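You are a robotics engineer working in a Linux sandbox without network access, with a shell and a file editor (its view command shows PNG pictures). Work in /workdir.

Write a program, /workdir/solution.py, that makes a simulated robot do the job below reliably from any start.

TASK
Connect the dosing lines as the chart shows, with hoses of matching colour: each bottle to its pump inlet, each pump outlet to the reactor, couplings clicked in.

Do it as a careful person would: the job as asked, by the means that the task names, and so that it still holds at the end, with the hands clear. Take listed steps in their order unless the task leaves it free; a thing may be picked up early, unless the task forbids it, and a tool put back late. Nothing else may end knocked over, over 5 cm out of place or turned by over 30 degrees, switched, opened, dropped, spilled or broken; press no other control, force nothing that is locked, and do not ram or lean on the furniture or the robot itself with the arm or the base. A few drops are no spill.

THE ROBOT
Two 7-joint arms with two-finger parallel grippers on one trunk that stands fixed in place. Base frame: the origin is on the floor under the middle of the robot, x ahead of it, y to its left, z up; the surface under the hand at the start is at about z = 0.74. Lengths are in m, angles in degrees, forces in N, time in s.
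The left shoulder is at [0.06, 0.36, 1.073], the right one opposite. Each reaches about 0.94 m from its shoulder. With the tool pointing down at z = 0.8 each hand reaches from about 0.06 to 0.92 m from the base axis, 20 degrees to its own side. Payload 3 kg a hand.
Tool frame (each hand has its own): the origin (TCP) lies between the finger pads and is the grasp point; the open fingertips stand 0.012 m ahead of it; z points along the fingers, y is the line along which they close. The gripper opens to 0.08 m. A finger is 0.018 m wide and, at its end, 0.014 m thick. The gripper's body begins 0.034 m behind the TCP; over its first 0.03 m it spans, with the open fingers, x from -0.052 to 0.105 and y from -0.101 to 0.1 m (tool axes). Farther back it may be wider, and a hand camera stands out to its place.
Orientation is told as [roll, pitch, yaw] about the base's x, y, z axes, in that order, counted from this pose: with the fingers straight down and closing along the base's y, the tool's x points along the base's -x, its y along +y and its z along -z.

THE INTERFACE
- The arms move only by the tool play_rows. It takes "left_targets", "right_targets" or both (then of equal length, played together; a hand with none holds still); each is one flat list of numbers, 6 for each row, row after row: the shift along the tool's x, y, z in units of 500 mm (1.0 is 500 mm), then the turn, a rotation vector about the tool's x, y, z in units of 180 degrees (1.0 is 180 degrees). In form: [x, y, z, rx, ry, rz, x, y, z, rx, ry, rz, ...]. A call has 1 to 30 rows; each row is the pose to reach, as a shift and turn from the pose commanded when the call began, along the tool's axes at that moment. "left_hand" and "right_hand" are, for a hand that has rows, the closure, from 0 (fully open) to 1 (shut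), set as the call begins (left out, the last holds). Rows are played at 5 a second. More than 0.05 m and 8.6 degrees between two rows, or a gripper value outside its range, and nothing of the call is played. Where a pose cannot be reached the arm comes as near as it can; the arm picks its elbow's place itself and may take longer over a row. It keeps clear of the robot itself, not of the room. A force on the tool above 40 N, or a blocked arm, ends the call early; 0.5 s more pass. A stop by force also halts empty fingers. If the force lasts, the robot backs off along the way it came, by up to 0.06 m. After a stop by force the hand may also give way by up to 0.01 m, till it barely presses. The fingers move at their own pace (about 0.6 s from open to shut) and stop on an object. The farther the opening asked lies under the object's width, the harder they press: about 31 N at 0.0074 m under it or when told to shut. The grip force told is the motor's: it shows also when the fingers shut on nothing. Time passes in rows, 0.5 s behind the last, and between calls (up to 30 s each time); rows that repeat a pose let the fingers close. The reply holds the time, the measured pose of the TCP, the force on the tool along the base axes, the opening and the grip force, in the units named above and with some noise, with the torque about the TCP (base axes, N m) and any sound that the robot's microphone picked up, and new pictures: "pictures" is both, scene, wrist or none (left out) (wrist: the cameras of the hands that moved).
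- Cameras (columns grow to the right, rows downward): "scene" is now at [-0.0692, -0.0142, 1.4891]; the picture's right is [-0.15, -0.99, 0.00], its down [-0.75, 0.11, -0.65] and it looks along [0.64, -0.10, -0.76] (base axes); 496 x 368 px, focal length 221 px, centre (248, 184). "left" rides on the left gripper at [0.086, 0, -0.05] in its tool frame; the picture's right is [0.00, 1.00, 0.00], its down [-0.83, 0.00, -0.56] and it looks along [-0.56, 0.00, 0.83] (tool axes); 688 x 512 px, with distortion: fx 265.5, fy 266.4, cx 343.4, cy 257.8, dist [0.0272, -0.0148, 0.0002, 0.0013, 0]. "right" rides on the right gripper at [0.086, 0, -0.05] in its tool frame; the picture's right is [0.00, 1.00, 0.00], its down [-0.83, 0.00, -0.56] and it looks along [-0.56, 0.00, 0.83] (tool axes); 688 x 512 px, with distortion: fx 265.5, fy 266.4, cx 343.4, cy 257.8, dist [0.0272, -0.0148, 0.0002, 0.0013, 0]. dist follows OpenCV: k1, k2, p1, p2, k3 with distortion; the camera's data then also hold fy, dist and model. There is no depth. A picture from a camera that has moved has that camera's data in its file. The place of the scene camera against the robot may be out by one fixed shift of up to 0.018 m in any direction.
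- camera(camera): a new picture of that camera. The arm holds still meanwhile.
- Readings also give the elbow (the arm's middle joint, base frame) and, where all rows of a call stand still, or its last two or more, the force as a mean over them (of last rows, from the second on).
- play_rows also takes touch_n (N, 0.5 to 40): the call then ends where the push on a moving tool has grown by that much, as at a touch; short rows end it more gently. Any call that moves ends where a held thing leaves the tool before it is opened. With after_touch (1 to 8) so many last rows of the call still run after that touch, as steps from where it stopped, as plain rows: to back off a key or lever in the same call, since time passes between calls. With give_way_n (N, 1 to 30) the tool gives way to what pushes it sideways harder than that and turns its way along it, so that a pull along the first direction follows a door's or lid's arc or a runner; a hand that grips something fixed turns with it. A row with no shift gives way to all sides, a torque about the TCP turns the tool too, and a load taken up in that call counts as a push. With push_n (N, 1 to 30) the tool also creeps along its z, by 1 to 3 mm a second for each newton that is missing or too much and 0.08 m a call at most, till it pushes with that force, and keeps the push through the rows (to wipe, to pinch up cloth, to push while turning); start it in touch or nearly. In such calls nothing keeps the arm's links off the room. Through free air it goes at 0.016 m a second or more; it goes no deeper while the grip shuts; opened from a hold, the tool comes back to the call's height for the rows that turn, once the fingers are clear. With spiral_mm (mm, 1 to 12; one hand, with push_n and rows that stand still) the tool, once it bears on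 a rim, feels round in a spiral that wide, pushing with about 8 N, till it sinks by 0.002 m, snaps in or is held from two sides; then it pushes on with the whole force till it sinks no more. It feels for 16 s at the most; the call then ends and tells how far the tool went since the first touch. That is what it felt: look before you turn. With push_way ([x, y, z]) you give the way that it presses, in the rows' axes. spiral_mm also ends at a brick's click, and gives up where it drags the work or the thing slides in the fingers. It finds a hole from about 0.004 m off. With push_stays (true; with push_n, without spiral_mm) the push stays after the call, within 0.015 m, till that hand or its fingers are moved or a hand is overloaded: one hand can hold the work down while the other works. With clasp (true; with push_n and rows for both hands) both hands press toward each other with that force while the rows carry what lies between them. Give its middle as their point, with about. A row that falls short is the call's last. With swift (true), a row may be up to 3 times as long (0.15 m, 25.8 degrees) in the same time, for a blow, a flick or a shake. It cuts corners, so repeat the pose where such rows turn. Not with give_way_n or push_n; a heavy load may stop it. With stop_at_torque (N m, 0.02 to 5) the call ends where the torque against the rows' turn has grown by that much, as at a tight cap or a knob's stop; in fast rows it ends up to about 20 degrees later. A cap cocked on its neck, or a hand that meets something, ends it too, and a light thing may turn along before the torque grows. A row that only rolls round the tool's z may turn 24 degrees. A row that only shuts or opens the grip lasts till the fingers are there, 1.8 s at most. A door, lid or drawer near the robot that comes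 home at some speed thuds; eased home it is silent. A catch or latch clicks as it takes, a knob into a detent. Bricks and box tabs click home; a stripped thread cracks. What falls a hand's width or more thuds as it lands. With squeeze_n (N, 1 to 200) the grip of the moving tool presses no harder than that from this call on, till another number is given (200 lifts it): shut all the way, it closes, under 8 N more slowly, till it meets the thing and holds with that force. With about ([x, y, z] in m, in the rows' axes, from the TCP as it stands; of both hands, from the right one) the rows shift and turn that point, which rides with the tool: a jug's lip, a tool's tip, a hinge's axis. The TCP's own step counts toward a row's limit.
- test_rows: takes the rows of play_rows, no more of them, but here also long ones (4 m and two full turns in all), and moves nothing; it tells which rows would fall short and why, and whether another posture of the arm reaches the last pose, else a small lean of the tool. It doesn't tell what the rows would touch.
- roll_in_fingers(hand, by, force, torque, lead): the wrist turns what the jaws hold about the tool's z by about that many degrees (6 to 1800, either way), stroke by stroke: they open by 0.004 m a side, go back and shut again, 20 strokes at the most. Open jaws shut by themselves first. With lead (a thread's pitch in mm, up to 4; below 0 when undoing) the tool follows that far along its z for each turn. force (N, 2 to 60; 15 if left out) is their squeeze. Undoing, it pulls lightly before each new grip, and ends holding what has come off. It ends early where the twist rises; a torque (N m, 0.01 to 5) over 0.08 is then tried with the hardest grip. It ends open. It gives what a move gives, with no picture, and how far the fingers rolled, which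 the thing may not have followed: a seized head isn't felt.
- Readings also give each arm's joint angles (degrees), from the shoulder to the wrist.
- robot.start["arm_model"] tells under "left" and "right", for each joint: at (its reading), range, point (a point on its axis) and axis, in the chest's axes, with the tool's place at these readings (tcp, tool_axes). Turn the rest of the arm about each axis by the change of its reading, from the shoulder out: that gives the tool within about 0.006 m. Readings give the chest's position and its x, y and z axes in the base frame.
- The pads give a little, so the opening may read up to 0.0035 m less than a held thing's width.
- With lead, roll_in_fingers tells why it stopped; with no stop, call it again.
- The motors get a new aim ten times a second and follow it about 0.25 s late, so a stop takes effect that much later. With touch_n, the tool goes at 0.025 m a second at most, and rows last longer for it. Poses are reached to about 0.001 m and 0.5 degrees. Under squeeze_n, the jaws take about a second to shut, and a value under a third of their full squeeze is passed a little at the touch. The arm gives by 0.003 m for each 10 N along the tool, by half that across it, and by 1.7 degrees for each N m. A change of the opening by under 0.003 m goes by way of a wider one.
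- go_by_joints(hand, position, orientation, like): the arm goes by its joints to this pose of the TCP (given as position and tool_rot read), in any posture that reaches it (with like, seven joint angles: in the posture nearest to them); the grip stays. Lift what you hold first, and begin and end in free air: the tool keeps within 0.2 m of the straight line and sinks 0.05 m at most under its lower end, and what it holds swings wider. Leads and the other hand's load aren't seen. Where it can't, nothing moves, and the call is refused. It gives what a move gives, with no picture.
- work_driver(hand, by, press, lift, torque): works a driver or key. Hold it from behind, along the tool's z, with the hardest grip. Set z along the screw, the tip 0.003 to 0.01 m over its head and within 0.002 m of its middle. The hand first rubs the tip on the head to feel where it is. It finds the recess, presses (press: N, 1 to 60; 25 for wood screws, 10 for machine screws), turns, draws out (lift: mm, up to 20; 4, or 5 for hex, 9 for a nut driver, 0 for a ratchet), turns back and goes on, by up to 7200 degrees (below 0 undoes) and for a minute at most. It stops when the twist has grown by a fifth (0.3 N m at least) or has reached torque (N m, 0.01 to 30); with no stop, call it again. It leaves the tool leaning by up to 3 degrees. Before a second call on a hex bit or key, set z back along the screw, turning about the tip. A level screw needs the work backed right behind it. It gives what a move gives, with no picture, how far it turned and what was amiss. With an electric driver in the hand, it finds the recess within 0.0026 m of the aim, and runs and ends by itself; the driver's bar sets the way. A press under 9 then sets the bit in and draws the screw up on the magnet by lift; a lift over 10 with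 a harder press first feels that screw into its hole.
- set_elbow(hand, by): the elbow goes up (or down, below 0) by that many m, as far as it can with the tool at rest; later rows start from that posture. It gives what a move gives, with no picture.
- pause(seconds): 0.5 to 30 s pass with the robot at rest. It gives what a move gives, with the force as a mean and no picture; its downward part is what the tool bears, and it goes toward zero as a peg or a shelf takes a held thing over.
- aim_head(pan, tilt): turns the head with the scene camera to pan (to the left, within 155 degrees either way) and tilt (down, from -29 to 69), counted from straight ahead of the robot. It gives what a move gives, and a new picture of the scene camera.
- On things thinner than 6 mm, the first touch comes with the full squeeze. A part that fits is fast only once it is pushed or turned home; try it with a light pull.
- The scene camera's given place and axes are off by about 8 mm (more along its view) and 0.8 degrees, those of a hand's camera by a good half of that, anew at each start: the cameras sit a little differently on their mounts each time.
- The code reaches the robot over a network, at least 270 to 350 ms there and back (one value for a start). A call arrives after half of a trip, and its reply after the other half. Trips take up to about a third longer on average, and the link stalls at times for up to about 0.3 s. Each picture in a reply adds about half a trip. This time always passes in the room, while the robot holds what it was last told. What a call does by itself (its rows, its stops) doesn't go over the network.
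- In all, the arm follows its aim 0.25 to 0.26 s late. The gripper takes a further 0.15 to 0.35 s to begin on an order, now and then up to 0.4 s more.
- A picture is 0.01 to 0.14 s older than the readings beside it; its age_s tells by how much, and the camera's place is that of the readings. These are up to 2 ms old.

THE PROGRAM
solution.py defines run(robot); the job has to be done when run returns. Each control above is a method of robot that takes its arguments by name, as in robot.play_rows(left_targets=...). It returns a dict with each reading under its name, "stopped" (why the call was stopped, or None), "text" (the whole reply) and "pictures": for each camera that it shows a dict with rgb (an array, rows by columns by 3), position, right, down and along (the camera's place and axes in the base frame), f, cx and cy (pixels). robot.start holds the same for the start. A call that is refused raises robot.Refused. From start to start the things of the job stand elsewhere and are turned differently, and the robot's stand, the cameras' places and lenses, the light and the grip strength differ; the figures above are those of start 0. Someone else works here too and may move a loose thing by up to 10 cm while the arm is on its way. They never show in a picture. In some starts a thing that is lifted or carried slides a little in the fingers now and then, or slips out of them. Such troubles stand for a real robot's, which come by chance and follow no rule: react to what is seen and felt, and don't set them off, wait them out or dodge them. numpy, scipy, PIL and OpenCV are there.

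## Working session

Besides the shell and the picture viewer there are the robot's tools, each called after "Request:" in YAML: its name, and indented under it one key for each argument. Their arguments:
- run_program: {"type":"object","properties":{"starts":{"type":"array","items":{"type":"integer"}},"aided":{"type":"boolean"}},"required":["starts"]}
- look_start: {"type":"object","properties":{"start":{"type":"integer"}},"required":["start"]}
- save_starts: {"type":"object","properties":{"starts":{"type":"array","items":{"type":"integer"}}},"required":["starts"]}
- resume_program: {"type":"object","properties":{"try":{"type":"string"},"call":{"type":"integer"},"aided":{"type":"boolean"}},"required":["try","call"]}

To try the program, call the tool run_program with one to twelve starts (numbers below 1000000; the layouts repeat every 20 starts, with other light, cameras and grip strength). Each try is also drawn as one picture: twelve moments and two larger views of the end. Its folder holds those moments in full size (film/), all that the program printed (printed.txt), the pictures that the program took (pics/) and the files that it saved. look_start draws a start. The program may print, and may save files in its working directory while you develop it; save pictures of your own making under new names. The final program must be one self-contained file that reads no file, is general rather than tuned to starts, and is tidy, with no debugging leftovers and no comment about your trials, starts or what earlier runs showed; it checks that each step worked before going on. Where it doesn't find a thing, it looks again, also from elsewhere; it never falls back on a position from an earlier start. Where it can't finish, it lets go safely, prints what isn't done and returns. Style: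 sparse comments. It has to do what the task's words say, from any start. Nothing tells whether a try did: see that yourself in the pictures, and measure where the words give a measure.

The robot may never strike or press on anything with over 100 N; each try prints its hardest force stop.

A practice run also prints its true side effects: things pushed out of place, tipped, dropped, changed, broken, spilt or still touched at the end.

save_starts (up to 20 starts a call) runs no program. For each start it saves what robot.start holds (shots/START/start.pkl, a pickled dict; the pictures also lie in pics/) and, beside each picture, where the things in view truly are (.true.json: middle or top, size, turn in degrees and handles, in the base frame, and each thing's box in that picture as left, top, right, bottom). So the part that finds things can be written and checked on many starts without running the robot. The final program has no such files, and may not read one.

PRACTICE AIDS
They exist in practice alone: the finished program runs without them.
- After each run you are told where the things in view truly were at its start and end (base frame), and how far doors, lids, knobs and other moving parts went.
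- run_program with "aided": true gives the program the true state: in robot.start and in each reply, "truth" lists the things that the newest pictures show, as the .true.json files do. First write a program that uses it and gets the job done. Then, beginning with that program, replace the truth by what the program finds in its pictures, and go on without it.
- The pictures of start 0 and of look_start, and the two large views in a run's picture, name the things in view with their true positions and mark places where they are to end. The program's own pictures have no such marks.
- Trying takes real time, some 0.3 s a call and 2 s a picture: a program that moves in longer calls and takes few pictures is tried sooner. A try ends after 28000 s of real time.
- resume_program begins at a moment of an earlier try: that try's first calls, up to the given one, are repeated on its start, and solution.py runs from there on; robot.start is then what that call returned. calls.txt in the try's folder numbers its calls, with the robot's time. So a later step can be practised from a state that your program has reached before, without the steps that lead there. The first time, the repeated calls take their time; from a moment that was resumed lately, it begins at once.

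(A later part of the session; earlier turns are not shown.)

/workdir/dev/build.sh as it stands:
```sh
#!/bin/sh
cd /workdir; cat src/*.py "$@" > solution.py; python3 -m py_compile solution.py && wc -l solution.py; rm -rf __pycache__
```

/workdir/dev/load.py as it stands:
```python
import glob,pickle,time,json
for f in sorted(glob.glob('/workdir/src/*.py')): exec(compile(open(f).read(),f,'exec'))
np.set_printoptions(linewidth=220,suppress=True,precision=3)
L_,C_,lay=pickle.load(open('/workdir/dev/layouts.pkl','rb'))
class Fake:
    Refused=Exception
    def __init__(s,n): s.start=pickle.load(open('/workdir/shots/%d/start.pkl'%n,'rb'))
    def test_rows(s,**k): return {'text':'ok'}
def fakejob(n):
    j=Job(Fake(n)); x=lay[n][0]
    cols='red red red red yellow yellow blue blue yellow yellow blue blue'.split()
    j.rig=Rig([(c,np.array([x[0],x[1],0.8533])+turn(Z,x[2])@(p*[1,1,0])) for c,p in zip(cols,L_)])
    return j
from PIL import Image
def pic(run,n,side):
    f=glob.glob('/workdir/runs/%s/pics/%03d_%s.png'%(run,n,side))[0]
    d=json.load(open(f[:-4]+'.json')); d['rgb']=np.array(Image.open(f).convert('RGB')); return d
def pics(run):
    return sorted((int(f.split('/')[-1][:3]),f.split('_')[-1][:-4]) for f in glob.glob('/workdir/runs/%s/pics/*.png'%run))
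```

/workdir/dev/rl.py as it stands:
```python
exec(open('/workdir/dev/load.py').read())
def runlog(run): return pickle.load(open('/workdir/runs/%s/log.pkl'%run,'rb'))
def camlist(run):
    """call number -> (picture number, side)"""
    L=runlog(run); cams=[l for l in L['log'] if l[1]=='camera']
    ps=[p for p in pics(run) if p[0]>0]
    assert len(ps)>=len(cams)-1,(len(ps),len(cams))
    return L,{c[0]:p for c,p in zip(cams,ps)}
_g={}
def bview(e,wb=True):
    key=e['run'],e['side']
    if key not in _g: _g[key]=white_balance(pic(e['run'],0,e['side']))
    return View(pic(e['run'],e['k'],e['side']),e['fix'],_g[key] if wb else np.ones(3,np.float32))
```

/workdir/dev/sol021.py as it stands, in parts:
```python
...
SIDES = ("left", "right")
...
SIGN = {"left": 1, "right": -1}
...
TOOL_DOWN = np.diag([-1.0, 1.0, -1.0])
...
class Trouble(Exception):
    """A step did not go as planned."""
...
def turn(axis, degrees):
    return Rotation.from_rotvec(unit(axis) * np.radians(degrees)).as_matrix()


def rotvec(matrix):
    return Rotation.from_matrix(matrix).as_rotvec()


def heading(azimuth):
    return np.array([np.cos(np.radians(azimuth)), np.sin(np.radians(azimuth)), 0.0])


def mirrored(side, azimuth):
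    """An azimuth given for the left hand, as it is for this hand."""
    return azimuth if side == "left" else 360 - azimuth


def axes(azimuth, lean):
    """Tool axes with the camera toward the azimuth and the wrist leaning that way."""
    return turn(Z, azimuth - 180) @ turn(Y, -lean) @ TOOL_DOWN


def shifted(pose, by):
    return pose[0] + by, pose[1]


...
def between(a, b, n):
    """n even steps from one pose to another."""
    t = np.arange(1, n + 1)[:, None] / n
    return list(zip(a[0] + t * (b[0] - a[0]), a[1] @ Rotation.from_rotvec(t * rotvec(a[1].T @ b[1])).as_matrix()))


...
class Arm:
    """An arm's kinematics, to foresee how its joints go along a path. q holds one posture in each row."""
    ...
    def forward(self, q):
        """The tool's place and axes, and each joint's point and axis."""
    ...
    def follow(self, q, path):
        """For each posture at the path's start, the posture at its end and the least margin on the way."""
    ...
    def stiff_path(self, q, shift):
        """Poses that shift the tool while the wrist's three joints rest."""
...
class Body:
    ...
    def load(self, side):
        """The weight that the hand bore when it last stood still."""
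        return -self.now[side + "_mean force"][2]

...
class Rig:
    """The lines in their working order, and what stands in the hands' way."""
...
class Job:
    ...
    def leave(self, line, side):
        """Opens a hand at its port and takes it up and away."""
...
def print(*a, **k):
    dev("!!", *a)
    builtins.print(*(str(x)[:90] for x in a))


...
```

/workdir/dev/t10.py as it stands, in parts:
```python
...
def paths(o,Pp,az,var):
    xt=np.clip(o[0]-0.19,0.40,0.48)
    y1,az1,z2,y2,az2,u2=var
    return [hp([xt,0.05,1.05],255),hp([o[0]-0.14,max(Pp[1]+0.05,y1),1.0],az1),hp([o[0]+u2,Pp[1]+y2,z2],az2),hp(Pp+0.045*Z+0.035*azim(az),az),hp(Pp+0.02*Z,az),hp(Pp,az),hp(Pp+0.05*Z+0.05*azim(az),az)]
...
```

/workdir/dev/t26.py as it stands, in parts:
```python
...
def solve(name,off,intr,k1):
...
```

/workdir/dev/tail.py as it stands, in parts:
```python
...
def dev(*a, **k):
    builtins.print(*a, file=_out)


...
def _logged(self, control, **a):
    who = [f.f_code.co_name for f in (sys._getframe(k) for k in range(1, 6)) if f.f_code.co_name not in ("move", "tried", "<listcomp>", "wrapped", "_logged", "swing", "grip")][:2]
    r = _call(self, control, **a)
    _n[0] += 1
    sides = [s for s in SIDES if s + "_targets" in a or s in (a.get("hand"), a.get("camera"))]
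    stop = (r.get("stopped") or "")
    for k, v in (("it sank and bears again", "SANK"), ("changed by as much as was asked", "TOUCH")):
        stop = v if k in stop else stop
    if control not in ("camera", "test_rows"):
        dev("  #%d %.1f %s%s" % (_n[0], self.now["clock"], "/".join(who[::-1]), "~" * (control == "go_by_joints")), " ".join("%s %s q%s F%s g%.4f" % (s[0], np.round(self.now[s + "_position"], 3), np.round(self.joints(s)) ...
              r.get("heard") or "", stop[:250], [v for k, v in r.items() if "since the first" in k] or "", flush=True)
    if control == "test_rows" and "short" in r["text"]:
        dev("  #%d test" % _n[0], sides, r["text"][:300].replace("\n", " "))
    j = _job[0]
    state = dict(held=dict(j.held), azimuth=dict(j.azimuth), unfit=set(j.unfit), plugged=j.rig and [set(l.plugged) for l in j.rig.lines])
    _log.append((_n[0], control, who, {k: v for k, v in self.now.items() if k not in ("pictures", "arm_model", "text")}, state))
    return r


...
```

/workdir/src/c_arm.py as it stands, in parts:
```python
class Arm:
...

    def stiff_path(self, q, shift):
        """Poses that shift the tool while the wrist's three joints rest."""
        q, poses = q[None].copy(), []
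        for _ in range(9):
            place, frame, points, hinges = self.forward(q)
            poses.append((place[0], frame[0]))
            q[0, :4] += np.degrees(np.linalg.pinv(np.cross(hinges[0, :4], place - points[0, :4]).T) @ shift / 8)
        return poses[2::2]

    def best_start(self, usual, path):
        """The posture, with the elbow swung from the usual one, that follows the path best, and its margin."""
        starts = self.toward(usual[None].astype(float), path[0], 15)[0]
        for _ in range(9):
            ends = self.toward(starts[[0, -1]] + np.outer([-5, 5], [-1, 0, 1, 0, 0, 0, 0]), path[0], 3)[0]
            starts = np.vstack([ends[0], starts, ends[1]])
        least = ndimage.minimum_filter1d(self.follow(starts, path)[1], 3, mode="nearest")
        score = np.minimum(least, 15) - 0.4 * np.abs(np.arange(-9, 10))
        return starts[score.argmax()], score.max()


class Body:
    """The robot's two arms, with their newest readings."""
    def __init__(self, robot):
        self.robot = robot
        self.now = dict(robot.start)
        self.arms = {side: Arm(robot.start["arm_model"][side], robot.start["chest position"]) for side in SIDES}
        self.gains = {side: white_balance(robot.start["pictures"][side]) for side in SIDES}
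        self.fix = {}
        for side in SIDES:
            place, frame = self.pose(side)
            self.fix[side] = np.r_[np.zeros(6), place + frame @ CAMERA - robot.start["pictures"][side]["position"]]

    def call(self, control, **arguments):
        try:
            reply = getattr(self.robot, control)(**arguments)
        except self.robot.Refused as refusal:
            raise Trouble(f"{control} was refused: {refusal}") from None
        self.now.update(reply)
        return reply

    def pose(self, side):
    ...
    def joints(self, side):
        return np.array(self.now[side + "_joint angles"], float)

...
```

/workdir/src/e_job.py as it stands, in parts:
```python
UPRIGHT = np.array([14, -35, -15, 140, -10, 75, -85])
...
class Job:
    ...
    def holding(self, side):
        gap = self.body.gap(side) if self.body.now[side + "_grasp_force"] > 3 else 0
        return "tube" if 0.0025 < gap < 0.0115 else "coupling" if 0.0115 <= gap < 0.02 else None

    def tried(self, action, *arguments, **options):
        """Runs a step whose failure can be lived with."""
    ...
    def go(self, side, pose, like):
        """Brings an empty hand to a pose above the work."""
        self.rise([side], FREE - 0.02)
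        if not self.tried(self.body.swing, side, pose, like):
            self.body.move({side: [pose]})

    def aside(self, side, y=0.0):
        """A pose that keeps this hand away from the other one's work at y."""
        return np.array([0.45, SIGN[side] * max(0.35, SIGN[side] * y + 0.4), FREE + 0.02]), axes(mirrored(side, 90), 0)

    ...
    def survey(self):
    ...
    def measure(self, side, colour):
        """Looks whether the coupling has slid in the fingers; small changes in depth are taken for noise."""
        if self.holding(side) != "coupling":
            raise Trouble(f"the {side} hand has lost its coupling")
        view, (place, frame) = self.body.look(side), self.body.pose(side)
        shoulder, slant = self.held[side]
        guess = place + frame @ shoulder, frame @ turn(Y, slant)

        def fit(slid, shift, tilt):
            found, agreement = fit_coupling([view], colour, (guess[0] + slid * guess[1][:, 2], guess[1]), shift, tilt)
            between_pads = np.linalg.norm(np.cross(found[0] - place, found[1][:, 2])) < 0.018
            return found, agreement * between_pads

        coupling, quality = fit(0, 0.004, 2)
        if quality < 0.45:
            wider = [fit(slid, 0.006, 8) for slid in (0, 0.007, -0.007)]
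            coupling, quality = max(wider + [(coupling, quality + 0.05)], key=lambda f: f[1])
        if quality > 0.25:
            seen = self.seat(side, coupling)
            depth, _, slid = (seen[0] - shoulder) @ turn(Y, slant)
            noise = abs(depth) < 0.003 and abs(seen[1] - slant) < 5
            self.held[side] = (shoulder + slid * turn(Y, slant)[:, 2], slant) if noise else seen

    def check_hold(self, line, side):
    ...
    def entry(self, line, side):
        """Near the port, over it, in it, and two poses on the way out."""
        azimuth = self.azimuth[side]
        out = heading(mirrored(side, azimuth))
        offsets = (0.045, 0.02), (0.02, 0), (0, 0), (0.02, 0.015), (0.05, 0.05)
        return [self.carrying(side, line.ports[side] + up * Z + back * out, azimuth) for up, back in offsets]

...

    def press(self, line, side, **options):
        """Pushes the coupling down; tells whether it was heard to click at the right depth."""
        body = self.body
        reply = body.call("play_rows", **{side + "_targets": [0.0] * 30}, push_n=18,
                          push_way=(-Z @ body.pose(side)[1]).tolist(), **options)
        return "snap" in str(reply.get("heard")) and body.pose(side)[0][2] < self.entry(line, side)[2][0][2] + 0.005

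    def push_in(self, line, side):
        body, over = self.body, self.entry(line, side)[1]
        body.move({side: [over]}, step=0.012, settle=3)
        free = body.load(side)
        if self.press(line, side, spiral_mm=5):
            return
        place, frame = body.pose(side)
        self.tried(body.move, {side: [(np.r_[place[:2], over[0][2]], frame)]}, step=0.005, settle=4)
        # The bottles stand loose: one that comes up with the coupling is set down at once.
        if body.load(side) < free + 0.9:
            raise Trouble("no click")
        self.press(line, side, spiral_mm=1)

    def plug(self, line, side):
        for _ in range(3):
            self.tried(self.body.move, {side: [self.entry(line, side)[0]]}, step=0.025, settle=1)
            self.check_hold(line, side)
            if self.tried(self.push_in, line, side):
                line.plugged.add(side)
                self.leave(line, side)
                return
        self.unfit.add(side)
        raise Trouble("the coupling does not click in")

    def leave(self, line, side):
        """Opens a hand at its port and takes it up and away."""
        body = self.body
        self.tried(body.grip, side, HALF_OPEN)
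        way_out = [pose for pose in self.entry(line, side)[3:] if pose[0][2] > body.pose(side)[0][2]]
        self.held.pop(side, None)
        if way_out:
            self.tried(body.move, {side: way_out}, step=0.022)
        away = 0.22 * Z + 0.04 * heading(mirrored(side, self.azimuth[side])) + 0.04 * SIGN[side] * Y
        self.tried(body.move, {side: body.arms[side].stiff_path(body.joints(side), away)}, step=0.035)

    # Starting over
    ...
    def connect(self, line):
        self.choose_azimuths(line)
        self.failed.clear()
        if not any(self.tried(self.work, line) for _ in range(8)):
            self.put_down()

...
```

```bash
cd /workdir; cat > dev/t35.py <<'EOF'
exec(open('/workdir/dev/rl.py').read())
cases=[]
for d in sorted(glob.glob('/workdir/runs/021_start*')):
    L=runlog(d.split('/')[-1]); arms={s:Arm(L['start']['arm_model'][s],L['start']['chest position']) for s in SIDES}
    log=L['log']
    for a,b in zip(log,log[1:]):
        if 'leave' in a[2] and 'leave' in b[2]:
            for s in SIDES:
                if b[3][s+'_position'][2]-a[3][s+'_position'][2]>0.07:
                    q=np.array(a[3][s+'_joint angles']); az=b[4]['azimuth'][s]
                    pose=np.array(a[3][s+'_position']),Rotation.from_euler('xyz',a[3][s+'_tool_rot'],degrees=True).as_matrix()@TOOL_DOWN
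                    cases.append((d[-7:],b[0],s,q,az,pose,arms[s],Rig(L['ports']),b[4]['plugged']))
                    if abs(b[3][s+'_position'][2]-1.147)>0.02:
                        away=0.22*Z+0.04*heading(mirrored(s,az))+0.04*SIGN[s]*Y
                        p=arms[s].stiff_path(q,away)
                        print(d[-7:],b[0],s,q,az,'->',np.round(b[3][s+'_joint angles']),b[3][s+'_position'],[x[0].round(2).tolist() for x in p],np.degrees(np.linalg.norm(rotvec(p[-1][1].T@pose[1]))).round())
pickle.dump([c[:6] for c in cases],open('/tmp/leave.pkl','wb'))
print(len(cases))
EOF
python3 dev/t35.py
```

```text
_start1 343 right [113.2  36.1 -54.7 119.6 145.1 -12.2 -90.6] 165 -> [121. -39. -64. 144. 121. -14. -63.] [0.3604, -0.0109, 1.023] [[0.42, 0.03, 0.98], [0.41, 0.01, 1.01], [0.37, 0.0, 0.97], [0.36, -0.01, 1.02]] 65.0
start14 121 left [104.7  54.  -55.  108.1  60.2   7.5  -2.3] 160 -> [133.  22. -83. 124.  61.   8.  -3.] [0.4986, -0.1128, 1.1263] [[0.52, -0.16, 0.98], [0.51, -0.14, 1.03], [0.51, -0.13, 1.08], [0.5, -0.11, 1.12]] 26.0
start23 349 right [114.9  35.7 -56.  121.2 144.5 -11.8 -89.6] 165 -> [ 75. -50.   2. 160.  95. -27. -38.] [0.3, -0.0775, 1.2348] [[0.42, 0.02, 0.98], [0.41, 0.0, 1.0], [0.15, -0.18, 1.55], [0.14, -0.2, 1.61]] 91.0
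start23 350 right [ 75.3 -50.5   2.  159.5  94.7 -27.1 -37.5] 165 -> [ 49. -75.  16. 132. 103.  -7. -42.] [0.1412, -0.1982, 1.6041] [[0.29, -0.09, 1.29], [0.28, -0.11, 1.34], [0.27, -0.12, 1.4], [0.26, -0.13, 1.45]] 28.0
start27 65 right [  96.9   16.6  -69.4  139.2  138.    13.  -125.8] 155 -> [  61.  -52.  -52.  156.  134.   16. -117.] [0.4864, -0.2458, 1.1174] [[0.51, -0.19, 0.94], [0.51, -0.21, 1.0], [0.5, -0.23, 1.06], [0.49, -0.25, 1.12]] 66.0
start31 232 right [ 97.7  36.  -44.6 112.2 140.2 -13.2 -92.5] 165 -> [  95.   -0.  -47.  122.  151.  -13. -104.] [0.4652, 0.0078, 1.0584] [[0.48, 0.03, 0.98], [0.47, 0.02, 1.02], [0.46, 0.0, 1.08], [0.45, -0.01, 1.13]] 51.0
start31 341 right [111.   36.  -52.4 118.5 143.  -12.9 -89.4] 165 -> [110. -45. -51. 143. 106. -16. -50.] [0.4013, -0.0207, 1.125] [[0.43, 0.03, 0.97], [0.42, 0.02, 1.01], [0.41, -0.0, 1.06], [0.4, -0.02, 1.12]] 67.0
start33 305 right [ 118.4   18.6  -69.   138.2  145.    10.  -125.9] 140 -> [  81.  -52.  -51.  159.  140.   14. -117.] [0.3928, -0.1043, 1.0941] [[0.41, -0.05, 0.92], [0.41, -0.07, 0.98], [0.4, -0.09, 1.04], [0.39, -0.11, 1.1]] 67.0
start36 121 left [ 98.3  54.1 -54.7 107.3  62.9   7.5  -5.9] 165 -> [124.  23. -80. 123.  64.   8.  -6.] [0.5506, -0.0669, 1.125] [[0.58, -0.11, 0.98], [0.57, -0.1, 1.03], [0.56, -0.08, 1.08], [0.55, -0.07, 1.13]] 25.0
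start36 230 left [103.3  47.9 -52.5 114.2  70.6   2.9 -17.4] 160 -> [121.   1. -71. 130.  76.   5. -21.] [0.5019, -0.0608, 1.0826] [[0.53, -0.11, 0.98], [0.52, -0.09, 1.03], [0.51, -0.08, 1.07], [0.5, -0.06, 1.08]] 42.0
start37 240 left [ 99.5  53.  -55.  109.8  67.1   6.8 -10.3] 165 -> [128.  21. -85. 126.  67.   7. -11.] [0.5449, -0.0512, 1.1222] [[0.57, -0.1, 0.98], [0.56, -0.08, 1.03], [0.55, -0.07, 1.08], [0.55, -0.05, 1.12]] 26.0
start39 293 left [ 120.5   22.4  -69.7  137.2  140.3   10.9 -117.4] 140 -> [ 162.   75. -102.  162.  128.   24.  -92.] [0.3981, 0.1, 1.0773] [[0.42, 0.04, 0.93], [0.42, 0.07, 0.96], [0.41, 0.08, 1.02], [0.4, 0.1, 1.08]] 34.0
144
```

```bash
cd /workdir; cat > dev/t36.py <<'EOF'
exec(open('/workdir/dev/rl.py').read())
C=pickle.load(open('/tmp/leave.pkl','rb'))
arms={}
for d in sorted(glob.glob('/workdir/runs/021_start*')):
    L=runlog(d.split('/')[-1]); arms[d[-7:]]={s:Arm(L['start']['arm_model'][s],L['start']['chest position']) for s in SIDES}
C=[c for c in C if c[5][0][2]<0.96]
opts=list(product((0,15,30,45),(0,-20,-40,20)))
M=[]
for name,n,s,q,az,pose in C:
    away=0.2*Z+0.04*heading(mirrored(s,az))+0.04*SIGN[s]*Y
    M.append([arms[name][s].follow(q,[pose,(pose[0]+away,axes(mirrored(s,az+da),44+dl))])[1][0] for dl,da in opts])
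M=np.array(M); inner=np.array([c[4]>=120 for c in C])
for k,o in enumerate(opts): print(o,'inner',np.percentile(M[inner,k],[0,5,25,50]).round(),'outer',np.percentile(M[~inner,k],[0,5,25,50]).round())
print(np.sort(M[inner].max(1))[:10])
print(np.sort(np.array([arms[name][s].follow(q,[pose])[1][0] for name,n,s,q,az,pose in C]))[:10])
EOF
python3 dev/t36.py
```

```text
(0, 0) inner [-111.  -89.  -22.   -6.] outer [21. 22. 30. 40.]
(0, -20) inner [-147.  -68.  -18.   -1.] outer [ 3. 23. 30. 41.]
(0, -40) inner [-145.  -73.  -24.   -4.] outer [-99.  22.  30.  40.]
(0, 20) inner [-157.  -37.  -18.  -10.] outer [ 8. 18. 26. 35.]
(15, 0) inner [-45. -43. -23.   9.] outer [21. 22. 30. 41.]
(15, -20) inner [-152.  -58.  -18.   -5.] outer [-83.  23.  30.  40.]
(15, -40) inner [-170.  -62.  -20.   -7.] outer [-275.   -9.   28.   36.]
(15, 20) inner [-95. -17.  -9.  -5.] outer [16. 17. 26. 34.]
(30, 0) inner [-79. -19. -10.   3.] outer [21. 23. 30. 40.]
(30, -20) inner [-65. -34. -13.   0.] outer [-168.   22.   29.   36.]
(30, -40) inner [-156.  -61.  -22.   -0.] outer [-370.  -82.   24.   35.]
(30, 20) inner [-101.  -27.  -12.   -0.] outer [15. 17. 25. 34.]
(45, 0) inner [-69. -50. -16. -11.] outer [22. 23. 29. 39.]
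(45, -20) inner [-162.  -67.  -29.  -12.] outer [-238.   20.   27.   35.]
(45, -40) inner [-191.  -92.  -38.   -5.] outer [-441. -154.   24.   32.]
(45, 20) inner [-94. -40. -31. -21.] outer [14. 16. 23. 33.]
[-8.184 -6.413 -3.148  0.985  1.271  1.285  1.376  1.645  4.2    4.714]
[11.937 14.041 15.49  15.937 16.019 16.198 16.268 16.375 16.537 16.647]
```

```bash
cd /workdir; cat > dev/t37.py <<'EOF'
exec(open('/workdir/dev/t36.py').read().split('opts=')[0])
def easy(self,q,shift,ease):
    q,poses=q[None].copy(),[]
    for _ in range(17):
        place,frame,points,hinges=self.forward(q)
        poses.append((place[0],frame[0]))
        effect=np.cross(hinges[0],place-points[0]).T*ease
        q[0]+=np.degrees(ease*(effect.T@np.linalg.solve(effect@effect.T+1e-4*np.eye(3),shift/16)))
    return poses[4::4]
opts=[(w,b) for w in (0,0.3,0.6,1.0,2.0) for b in (0.04,0.0,0.08)]
M=[];T=[];E=[]
for name,n,s,q,az,pose in C:
    m=[];t=[];e=[]
    for w,b in opts:
        away=0.2*Z+b*heading(mirrored(s,az))+0.04*SIGN[s]*Y
        p=easy(arms[name][s],q,away,np.array([1,1,1,1,w,w,w]))
        m.append(arms[name][s].follow(q,[pose]+p)[1][0]); t.append(np.degrees(np.linalg.norm(rotvec(p[-1][1].T@pose[1])))); e.append(np.linalg.norm(p[-1][0]-pose[0]-away))
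    M.append(m);T.append(t);E.append(e)
M=np.array(M);T=np.array(T);E=np.array(E); inner=np.array([c[4]>=120 for c in C])
for k,o in enumerate(opts): print(o,'inner',np.percentile(M[inner,k],[0,5,25,50]).round(),'outer',np.percentile(M[~inner,k],[0,5,25,50]).round(),'turn',np.percentile(T[inner,k],[50,100]).round(),'err',E[:,k].max().round(3))
print(np.sort(M[inner].max(1))[:10])
EOF
python3 dev/t37.py
```

```text
(0, 0.04) inner [-8.  9. 16. 19.] outer [14. 15. 25. 34.] turn [42. 68.] err 0.026
(0, 0.0) inner [-64.  12.  18.  20.] outer [16. 17. 26. 36.] turn [34. 65.] err 0.019
(0, 0.08) inner [-138.   -0.   15.   19.] outer [12. 14. 23. 33.] turn [47. 72.] err 0.029
(0.3, 0.04) inner [-5.  9. 15. 17.] outer [15. 16. 25. 35.] turn [40. 62.] err 0.021
(0.3, 0.0) inner [-11.  10.  16.  19.] outer [16. 17. 27. 38.] turn [32. 58.] err 0.013
(0.3, 0.08) inner [-11.   4.  14.  17.] outer [13. 14. 24. 34.] turn [44. 65.] err 0.022
(0.6, 0.04) inner [-16.  -8.   8.  15.] outer [16. 17. 28. 37.] turn [31. 49.] err 0.016
(0.6, 0.0) inner [-5. -1. 11. 16.] outer [17. 18. 29. 38.] turn [27. 46.] err 0.011
(0.6, 0.08) inner [-24. -14.   5.  12.] outer [14. 15. 27. 36.] turn [34. 51.] err 0.018
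(1.0, 0.04) inner [-25. -17.  -8.   7.] outer [18. 19. 30. 39.] turn [23. 42.] err 0.009
(1.0, 0.0) inner [-16.  -9.  -1.  12.] outer [19. 20. 30. 39.] turn [22. 33.] err 0.007
(1.0, 0.08) inner [-33. -25. -14.  -1.] outer [16. 18. 30. 38.] turn [25. 50.] err 0.012
(2.0, 0.04) inner [-25. -24. -20. -12.] outer [22. 23. 30. 41.] turn [23. 47.] err 0.007
(2.0, 0.0) inner [-17. -14. -11.  -2.] outer [22. 23. 30. 41.] turn [20. 39.] err 0.007
(2.0, 0.08) inner [-34. -32. -28. -20.] outer [21. 22. 30. 41.] turn [28. 55.] err 0.008
[ 4.272  8.994 10.342 11.937 13.015 13.944 15.252 15.7   15.902 15.966]
```

```bash
cd /workdir; python3 - <<'EOF'
def edit(p,*pairs):
    s=open(p).read()
    for a,b in pairs:
        assert s.count(a)==1,(s.count(a),a)
        s=s.replace(a,b)
    open(p,'w').write(s)
s=open('src/c_arm.py').read()
a=s.index('    def stiff_path'); b=s.index('    def best_start')
edit('src/c_arm.py',(s[a:b],'''    def stiff_path(self, q, shift, give):
        """Poses that shift the tool while the wrist's three joints take only a small part in the motion."""
        q, poses, share = q[None].copy(), [], np.array([1, 1, 1, 1, give, give, give])
        for _ in range(17):
            place, frame, points, hinges = self.forward(q)
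            poses.append((place[0], frame[0]))
            effect = np.cross(hinges[0], place - points[0]).T * share
            q[0] += np.degrees(share * (effect.T @ np.linalg.solve(effect @ effect.T + 1e-4 * np.eye(3), shift / 16)))
        return poses[::4]

'''),
('''        self.now = dict(robot.start)
''','''        self.now = dict(robot.start)
        self.clicks = 0
'''),
('''        self.now.update(reply)
''','''        self.now.update(reply)
        self.clicks += "snap" in str(reply.get("heard"))
'''))
s=open('src/e_job.py').read()
a=s.index('    def press(self'); b=s.index('    def plug(self')
edit('src/e_job.py',
('''        away = 0.22 * Z + 0.04 * heading(mirrored(side, self.azimuth[side])) + 0.04 * SIGN[side] * Y
        self.tried(body.move, {side: body.arms[side].stiff_path(body.joints(side), away)}, step=0.035)
''','''        arm, q, out = body.arms[side], body.joints(side), heading(mirrored(side, self.azimuth[side]))
        ways = [arm.stiff_path(q, 0.21 * Z + back * out + 0.04 * SIGN[side] * Y, give) for back in (0.04, 0) for give in (0.3, 0, 0.6)]
        self.tried(body.move, {side: max(ways, key=lambda way: min(arm.follow(q, way)[1][0], 12))[1:]}, step=0.035)
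'''),
('''        if not self.tried(self.body.swing, side, pose, like):
            self.body.move({side: [pose]})
''','''        for detour in ([], [(shifted(pose, 0.1 * Z), like)], [(shifted(self.aside(side), 0.05 * Z), UPRIGHT)]):
            if all(self.tried(self.body.swing, side, *stop) for stop in detour + [(pose, like)]):
                return
        self.body.move({side: [pose]})
'''),
('''            noise = abs(depth) < 0.003 and abs(seen[1] - slant) < 5
            self.held[side] = (shoulder + slid * turn(Y, slant)[:, 2], slant) if noise else seen
''','''            trust = 0.6 if abs(depth) < 0.003 and abs(seen[1] - slant) < 5 else 1
            self.held[side] = shoulder + turn(Y, slant) @ [trust * depth, 0, slid], slant + trust * (seen[1] - slant)
'''),
('''small changes in depth are taken for noise.''','''small changes in depth are partly noise.'''),
(s[a:b],'''    def push_in(self, line, side):
        """Pushes the coupling down until it is heard to click at the right depth."""
        body = self.body
        over, seated = self.entry(line, side)[1:3]
        body.move({side: [over]}, step=0.012, settle=3)
        free, clicks = body.load(side), body.clicks

        def deep():
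            return body.pose(side)[0][2] < seated[0][2] + 0.005

        def press(force, spiral):
            body.call("play_rows", **{side + "_targets": [0.0] * 30}, push_n=force, spiral_mm=spiral,
                      push_way=(-Z @ body.pose(side)[1]).tolist())
            return deep() and body.clicks > clicks

        if press(18, 5) or deep() and press(22, 1):
            return
        place, frame = body.pose(side)
        self.tried(body.move, {side: [(np.r_[place[:2], over[0][2]], frame)]}, step=0.005, settle=4)
        if body.load(side) < free + 0.9:
            raise Trouble("no click")
        # The bottles stand loose: one that comes up with the coupling is set down at once.
        if not (press(22, 1) or press(26, 1)):
            print(f"The {line} holds fast, but no click was heard.")

'''))
EOF
cat > dev/x3.py <<'EOF'


# fault injection for testing the recovery code
def _drop(job, side, tag):
    dev("FAULT", tag, side)
    job.body.call("play_rows", **{side + "_targets": [0.0] * 12, side + "_hand": 0.6})
    job.body.call("play_rows", **{side + "_targets": [0.0] * 24, side + "_hand": 1.0})


def fresh_run(job):
    _, _, lay = pickle.load(open("/workdir/dev/layouts.pkl", "rb"))
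    job.survey()
    k = int(np.argmin([np.linalg.norm(l[0][:2] - job.rig.centre[:2]) for l in lay]))
    kinds = ["lift", "carry_outer", "after_inner", "shown", "carry_inner", "raised"]
    plan = {i: kinds[(k + i // 2 * 2 + i // 2) % 6] for i in range(k % 2, 6, 2)}
    dev("PLAN", k, plan)
    move, cur = Body.move, [None]

    def due(kind):
        if plan.get(cur[0]) == kind:
            del plan[cur[0]]
            return True

    def faulty(self, paths, *a, **o):
        who = sys._getframe(1).f_code.co_name
        line = job.rig.lines[cur[0]]
        if who == "grip_tube" and len(list(paths.values())[0]) == 4:
            side = list(paths)[0]
            if due("lift"):
                move(self, {side: paths[side][:1] + [between(*paths[side][:2], 2)[0]]})
                _drop(job, side, "lift")
                raise Trouble("a held thing left the tool")
            move(self, paths, *a, **o)
            if due("shown"):
                _drop(job, side, "shown")
                raise Trouble("a held thing left the tool")
            return
        move(self, paths, *a, **o)
        if who == "hand_over" and len(paths) == 1 and self.pose(list(paths)[0])[0][2] > 1.25 and job.holding(list(paths)[0]) == "coupling" and due("raised"):
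            _drop(job, list(paths)[0], "raised")
            raise Trouble("a held thing left the tool")
        if who == "carry" and not o.get("settle"):
            for kind, side in (("carry_outer", line.outer), ("carry_inner", line.inner)):
                if due(kind):
                    _drop(job, side, kind)
                    raise Trouble("a held thing left the tool")
        if who == "tried" and sys._getframe(2).f_code.co_name == "plug" and list(paths) == [line.outer] and due("after_inner"):
            _drop(job, line.outer, "after_inner")

    Body.move = faulty
    for cur[0], line in enumerate(job.rig.lines):
        job.connect(line)
    job.tried(job.inspect)
    builtins.print("DONE", [len(l.plugged) for l in job.rig.lines])
EOF
sed -i 's/"swing", "grip")/"swing", "grip", "faulty", "<genexpr>")/' dev/tail.py
sh dev/build.sh dev/tail.py dev/x3.py; python3 -c "
kinds = ['lift', 'carry_outer', 'after_inner', 'shown', 'carry_inner', 'raised']
for k in (0,1,2,3,4,5,7,10,15,16,17,18): print(k,{i: kinds[(k + i // 2 * 2 + i // 2) % 6] for i in range(k % 2, 6, 2)})"
```

```text
1226 solution.py
0 {0: 'lift', 2: 'shown', 4: 'lift'}
1 {1: 'carry_outer', 3: 'carry_inner', 5: 'carry_outer'}
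2 {0: 'after_inner', 2: 'raised', 4: 'after_inner'}
3 {1: 'shown', 3: 'lift', 5: 'shown'}
4 {0: 'carry_inner', 2: 'carry_outer', 4: 'carry_inner'}
5 {1: 'raised', 3: 'after_inner', 5: 'raised'}
7 {1: 'carry_outer', 3: 'carry_inner', 5: 'carry_outer'}
10 {0: 'carry_inner', 2: 'carry_outer', 4: 'carry_inner'}
15 {1: 'shown', 3: 'lift', 5: 'shown'}
16 {0: 'carry_inner', 2: 'carry_outer', 4: 'carry_inner'}
17 {1: 'raised', 3: 'after_inner', 5: 'raised'}
18 {0: 'lift', 2: 'shown', 4: 'lift'}
```

```bash
cd /workdir && ls && wc -l src/*.py && cat dev/build.sh
```

```text
dev
pics
runs
shots
solution.py
src
start0
  113 src/a_geo.py
  236 src/b_see.py
  143 src/c_arm.py
   62 src/d_rig.py
  499 src/e_job.py
 1053 total
#!/bin/sh
cd /workdir; cat src/*.py "$@" > solution.py; python3 -m py_compile solution.py && wc -l solution.py; rm -rf __pycache__
```

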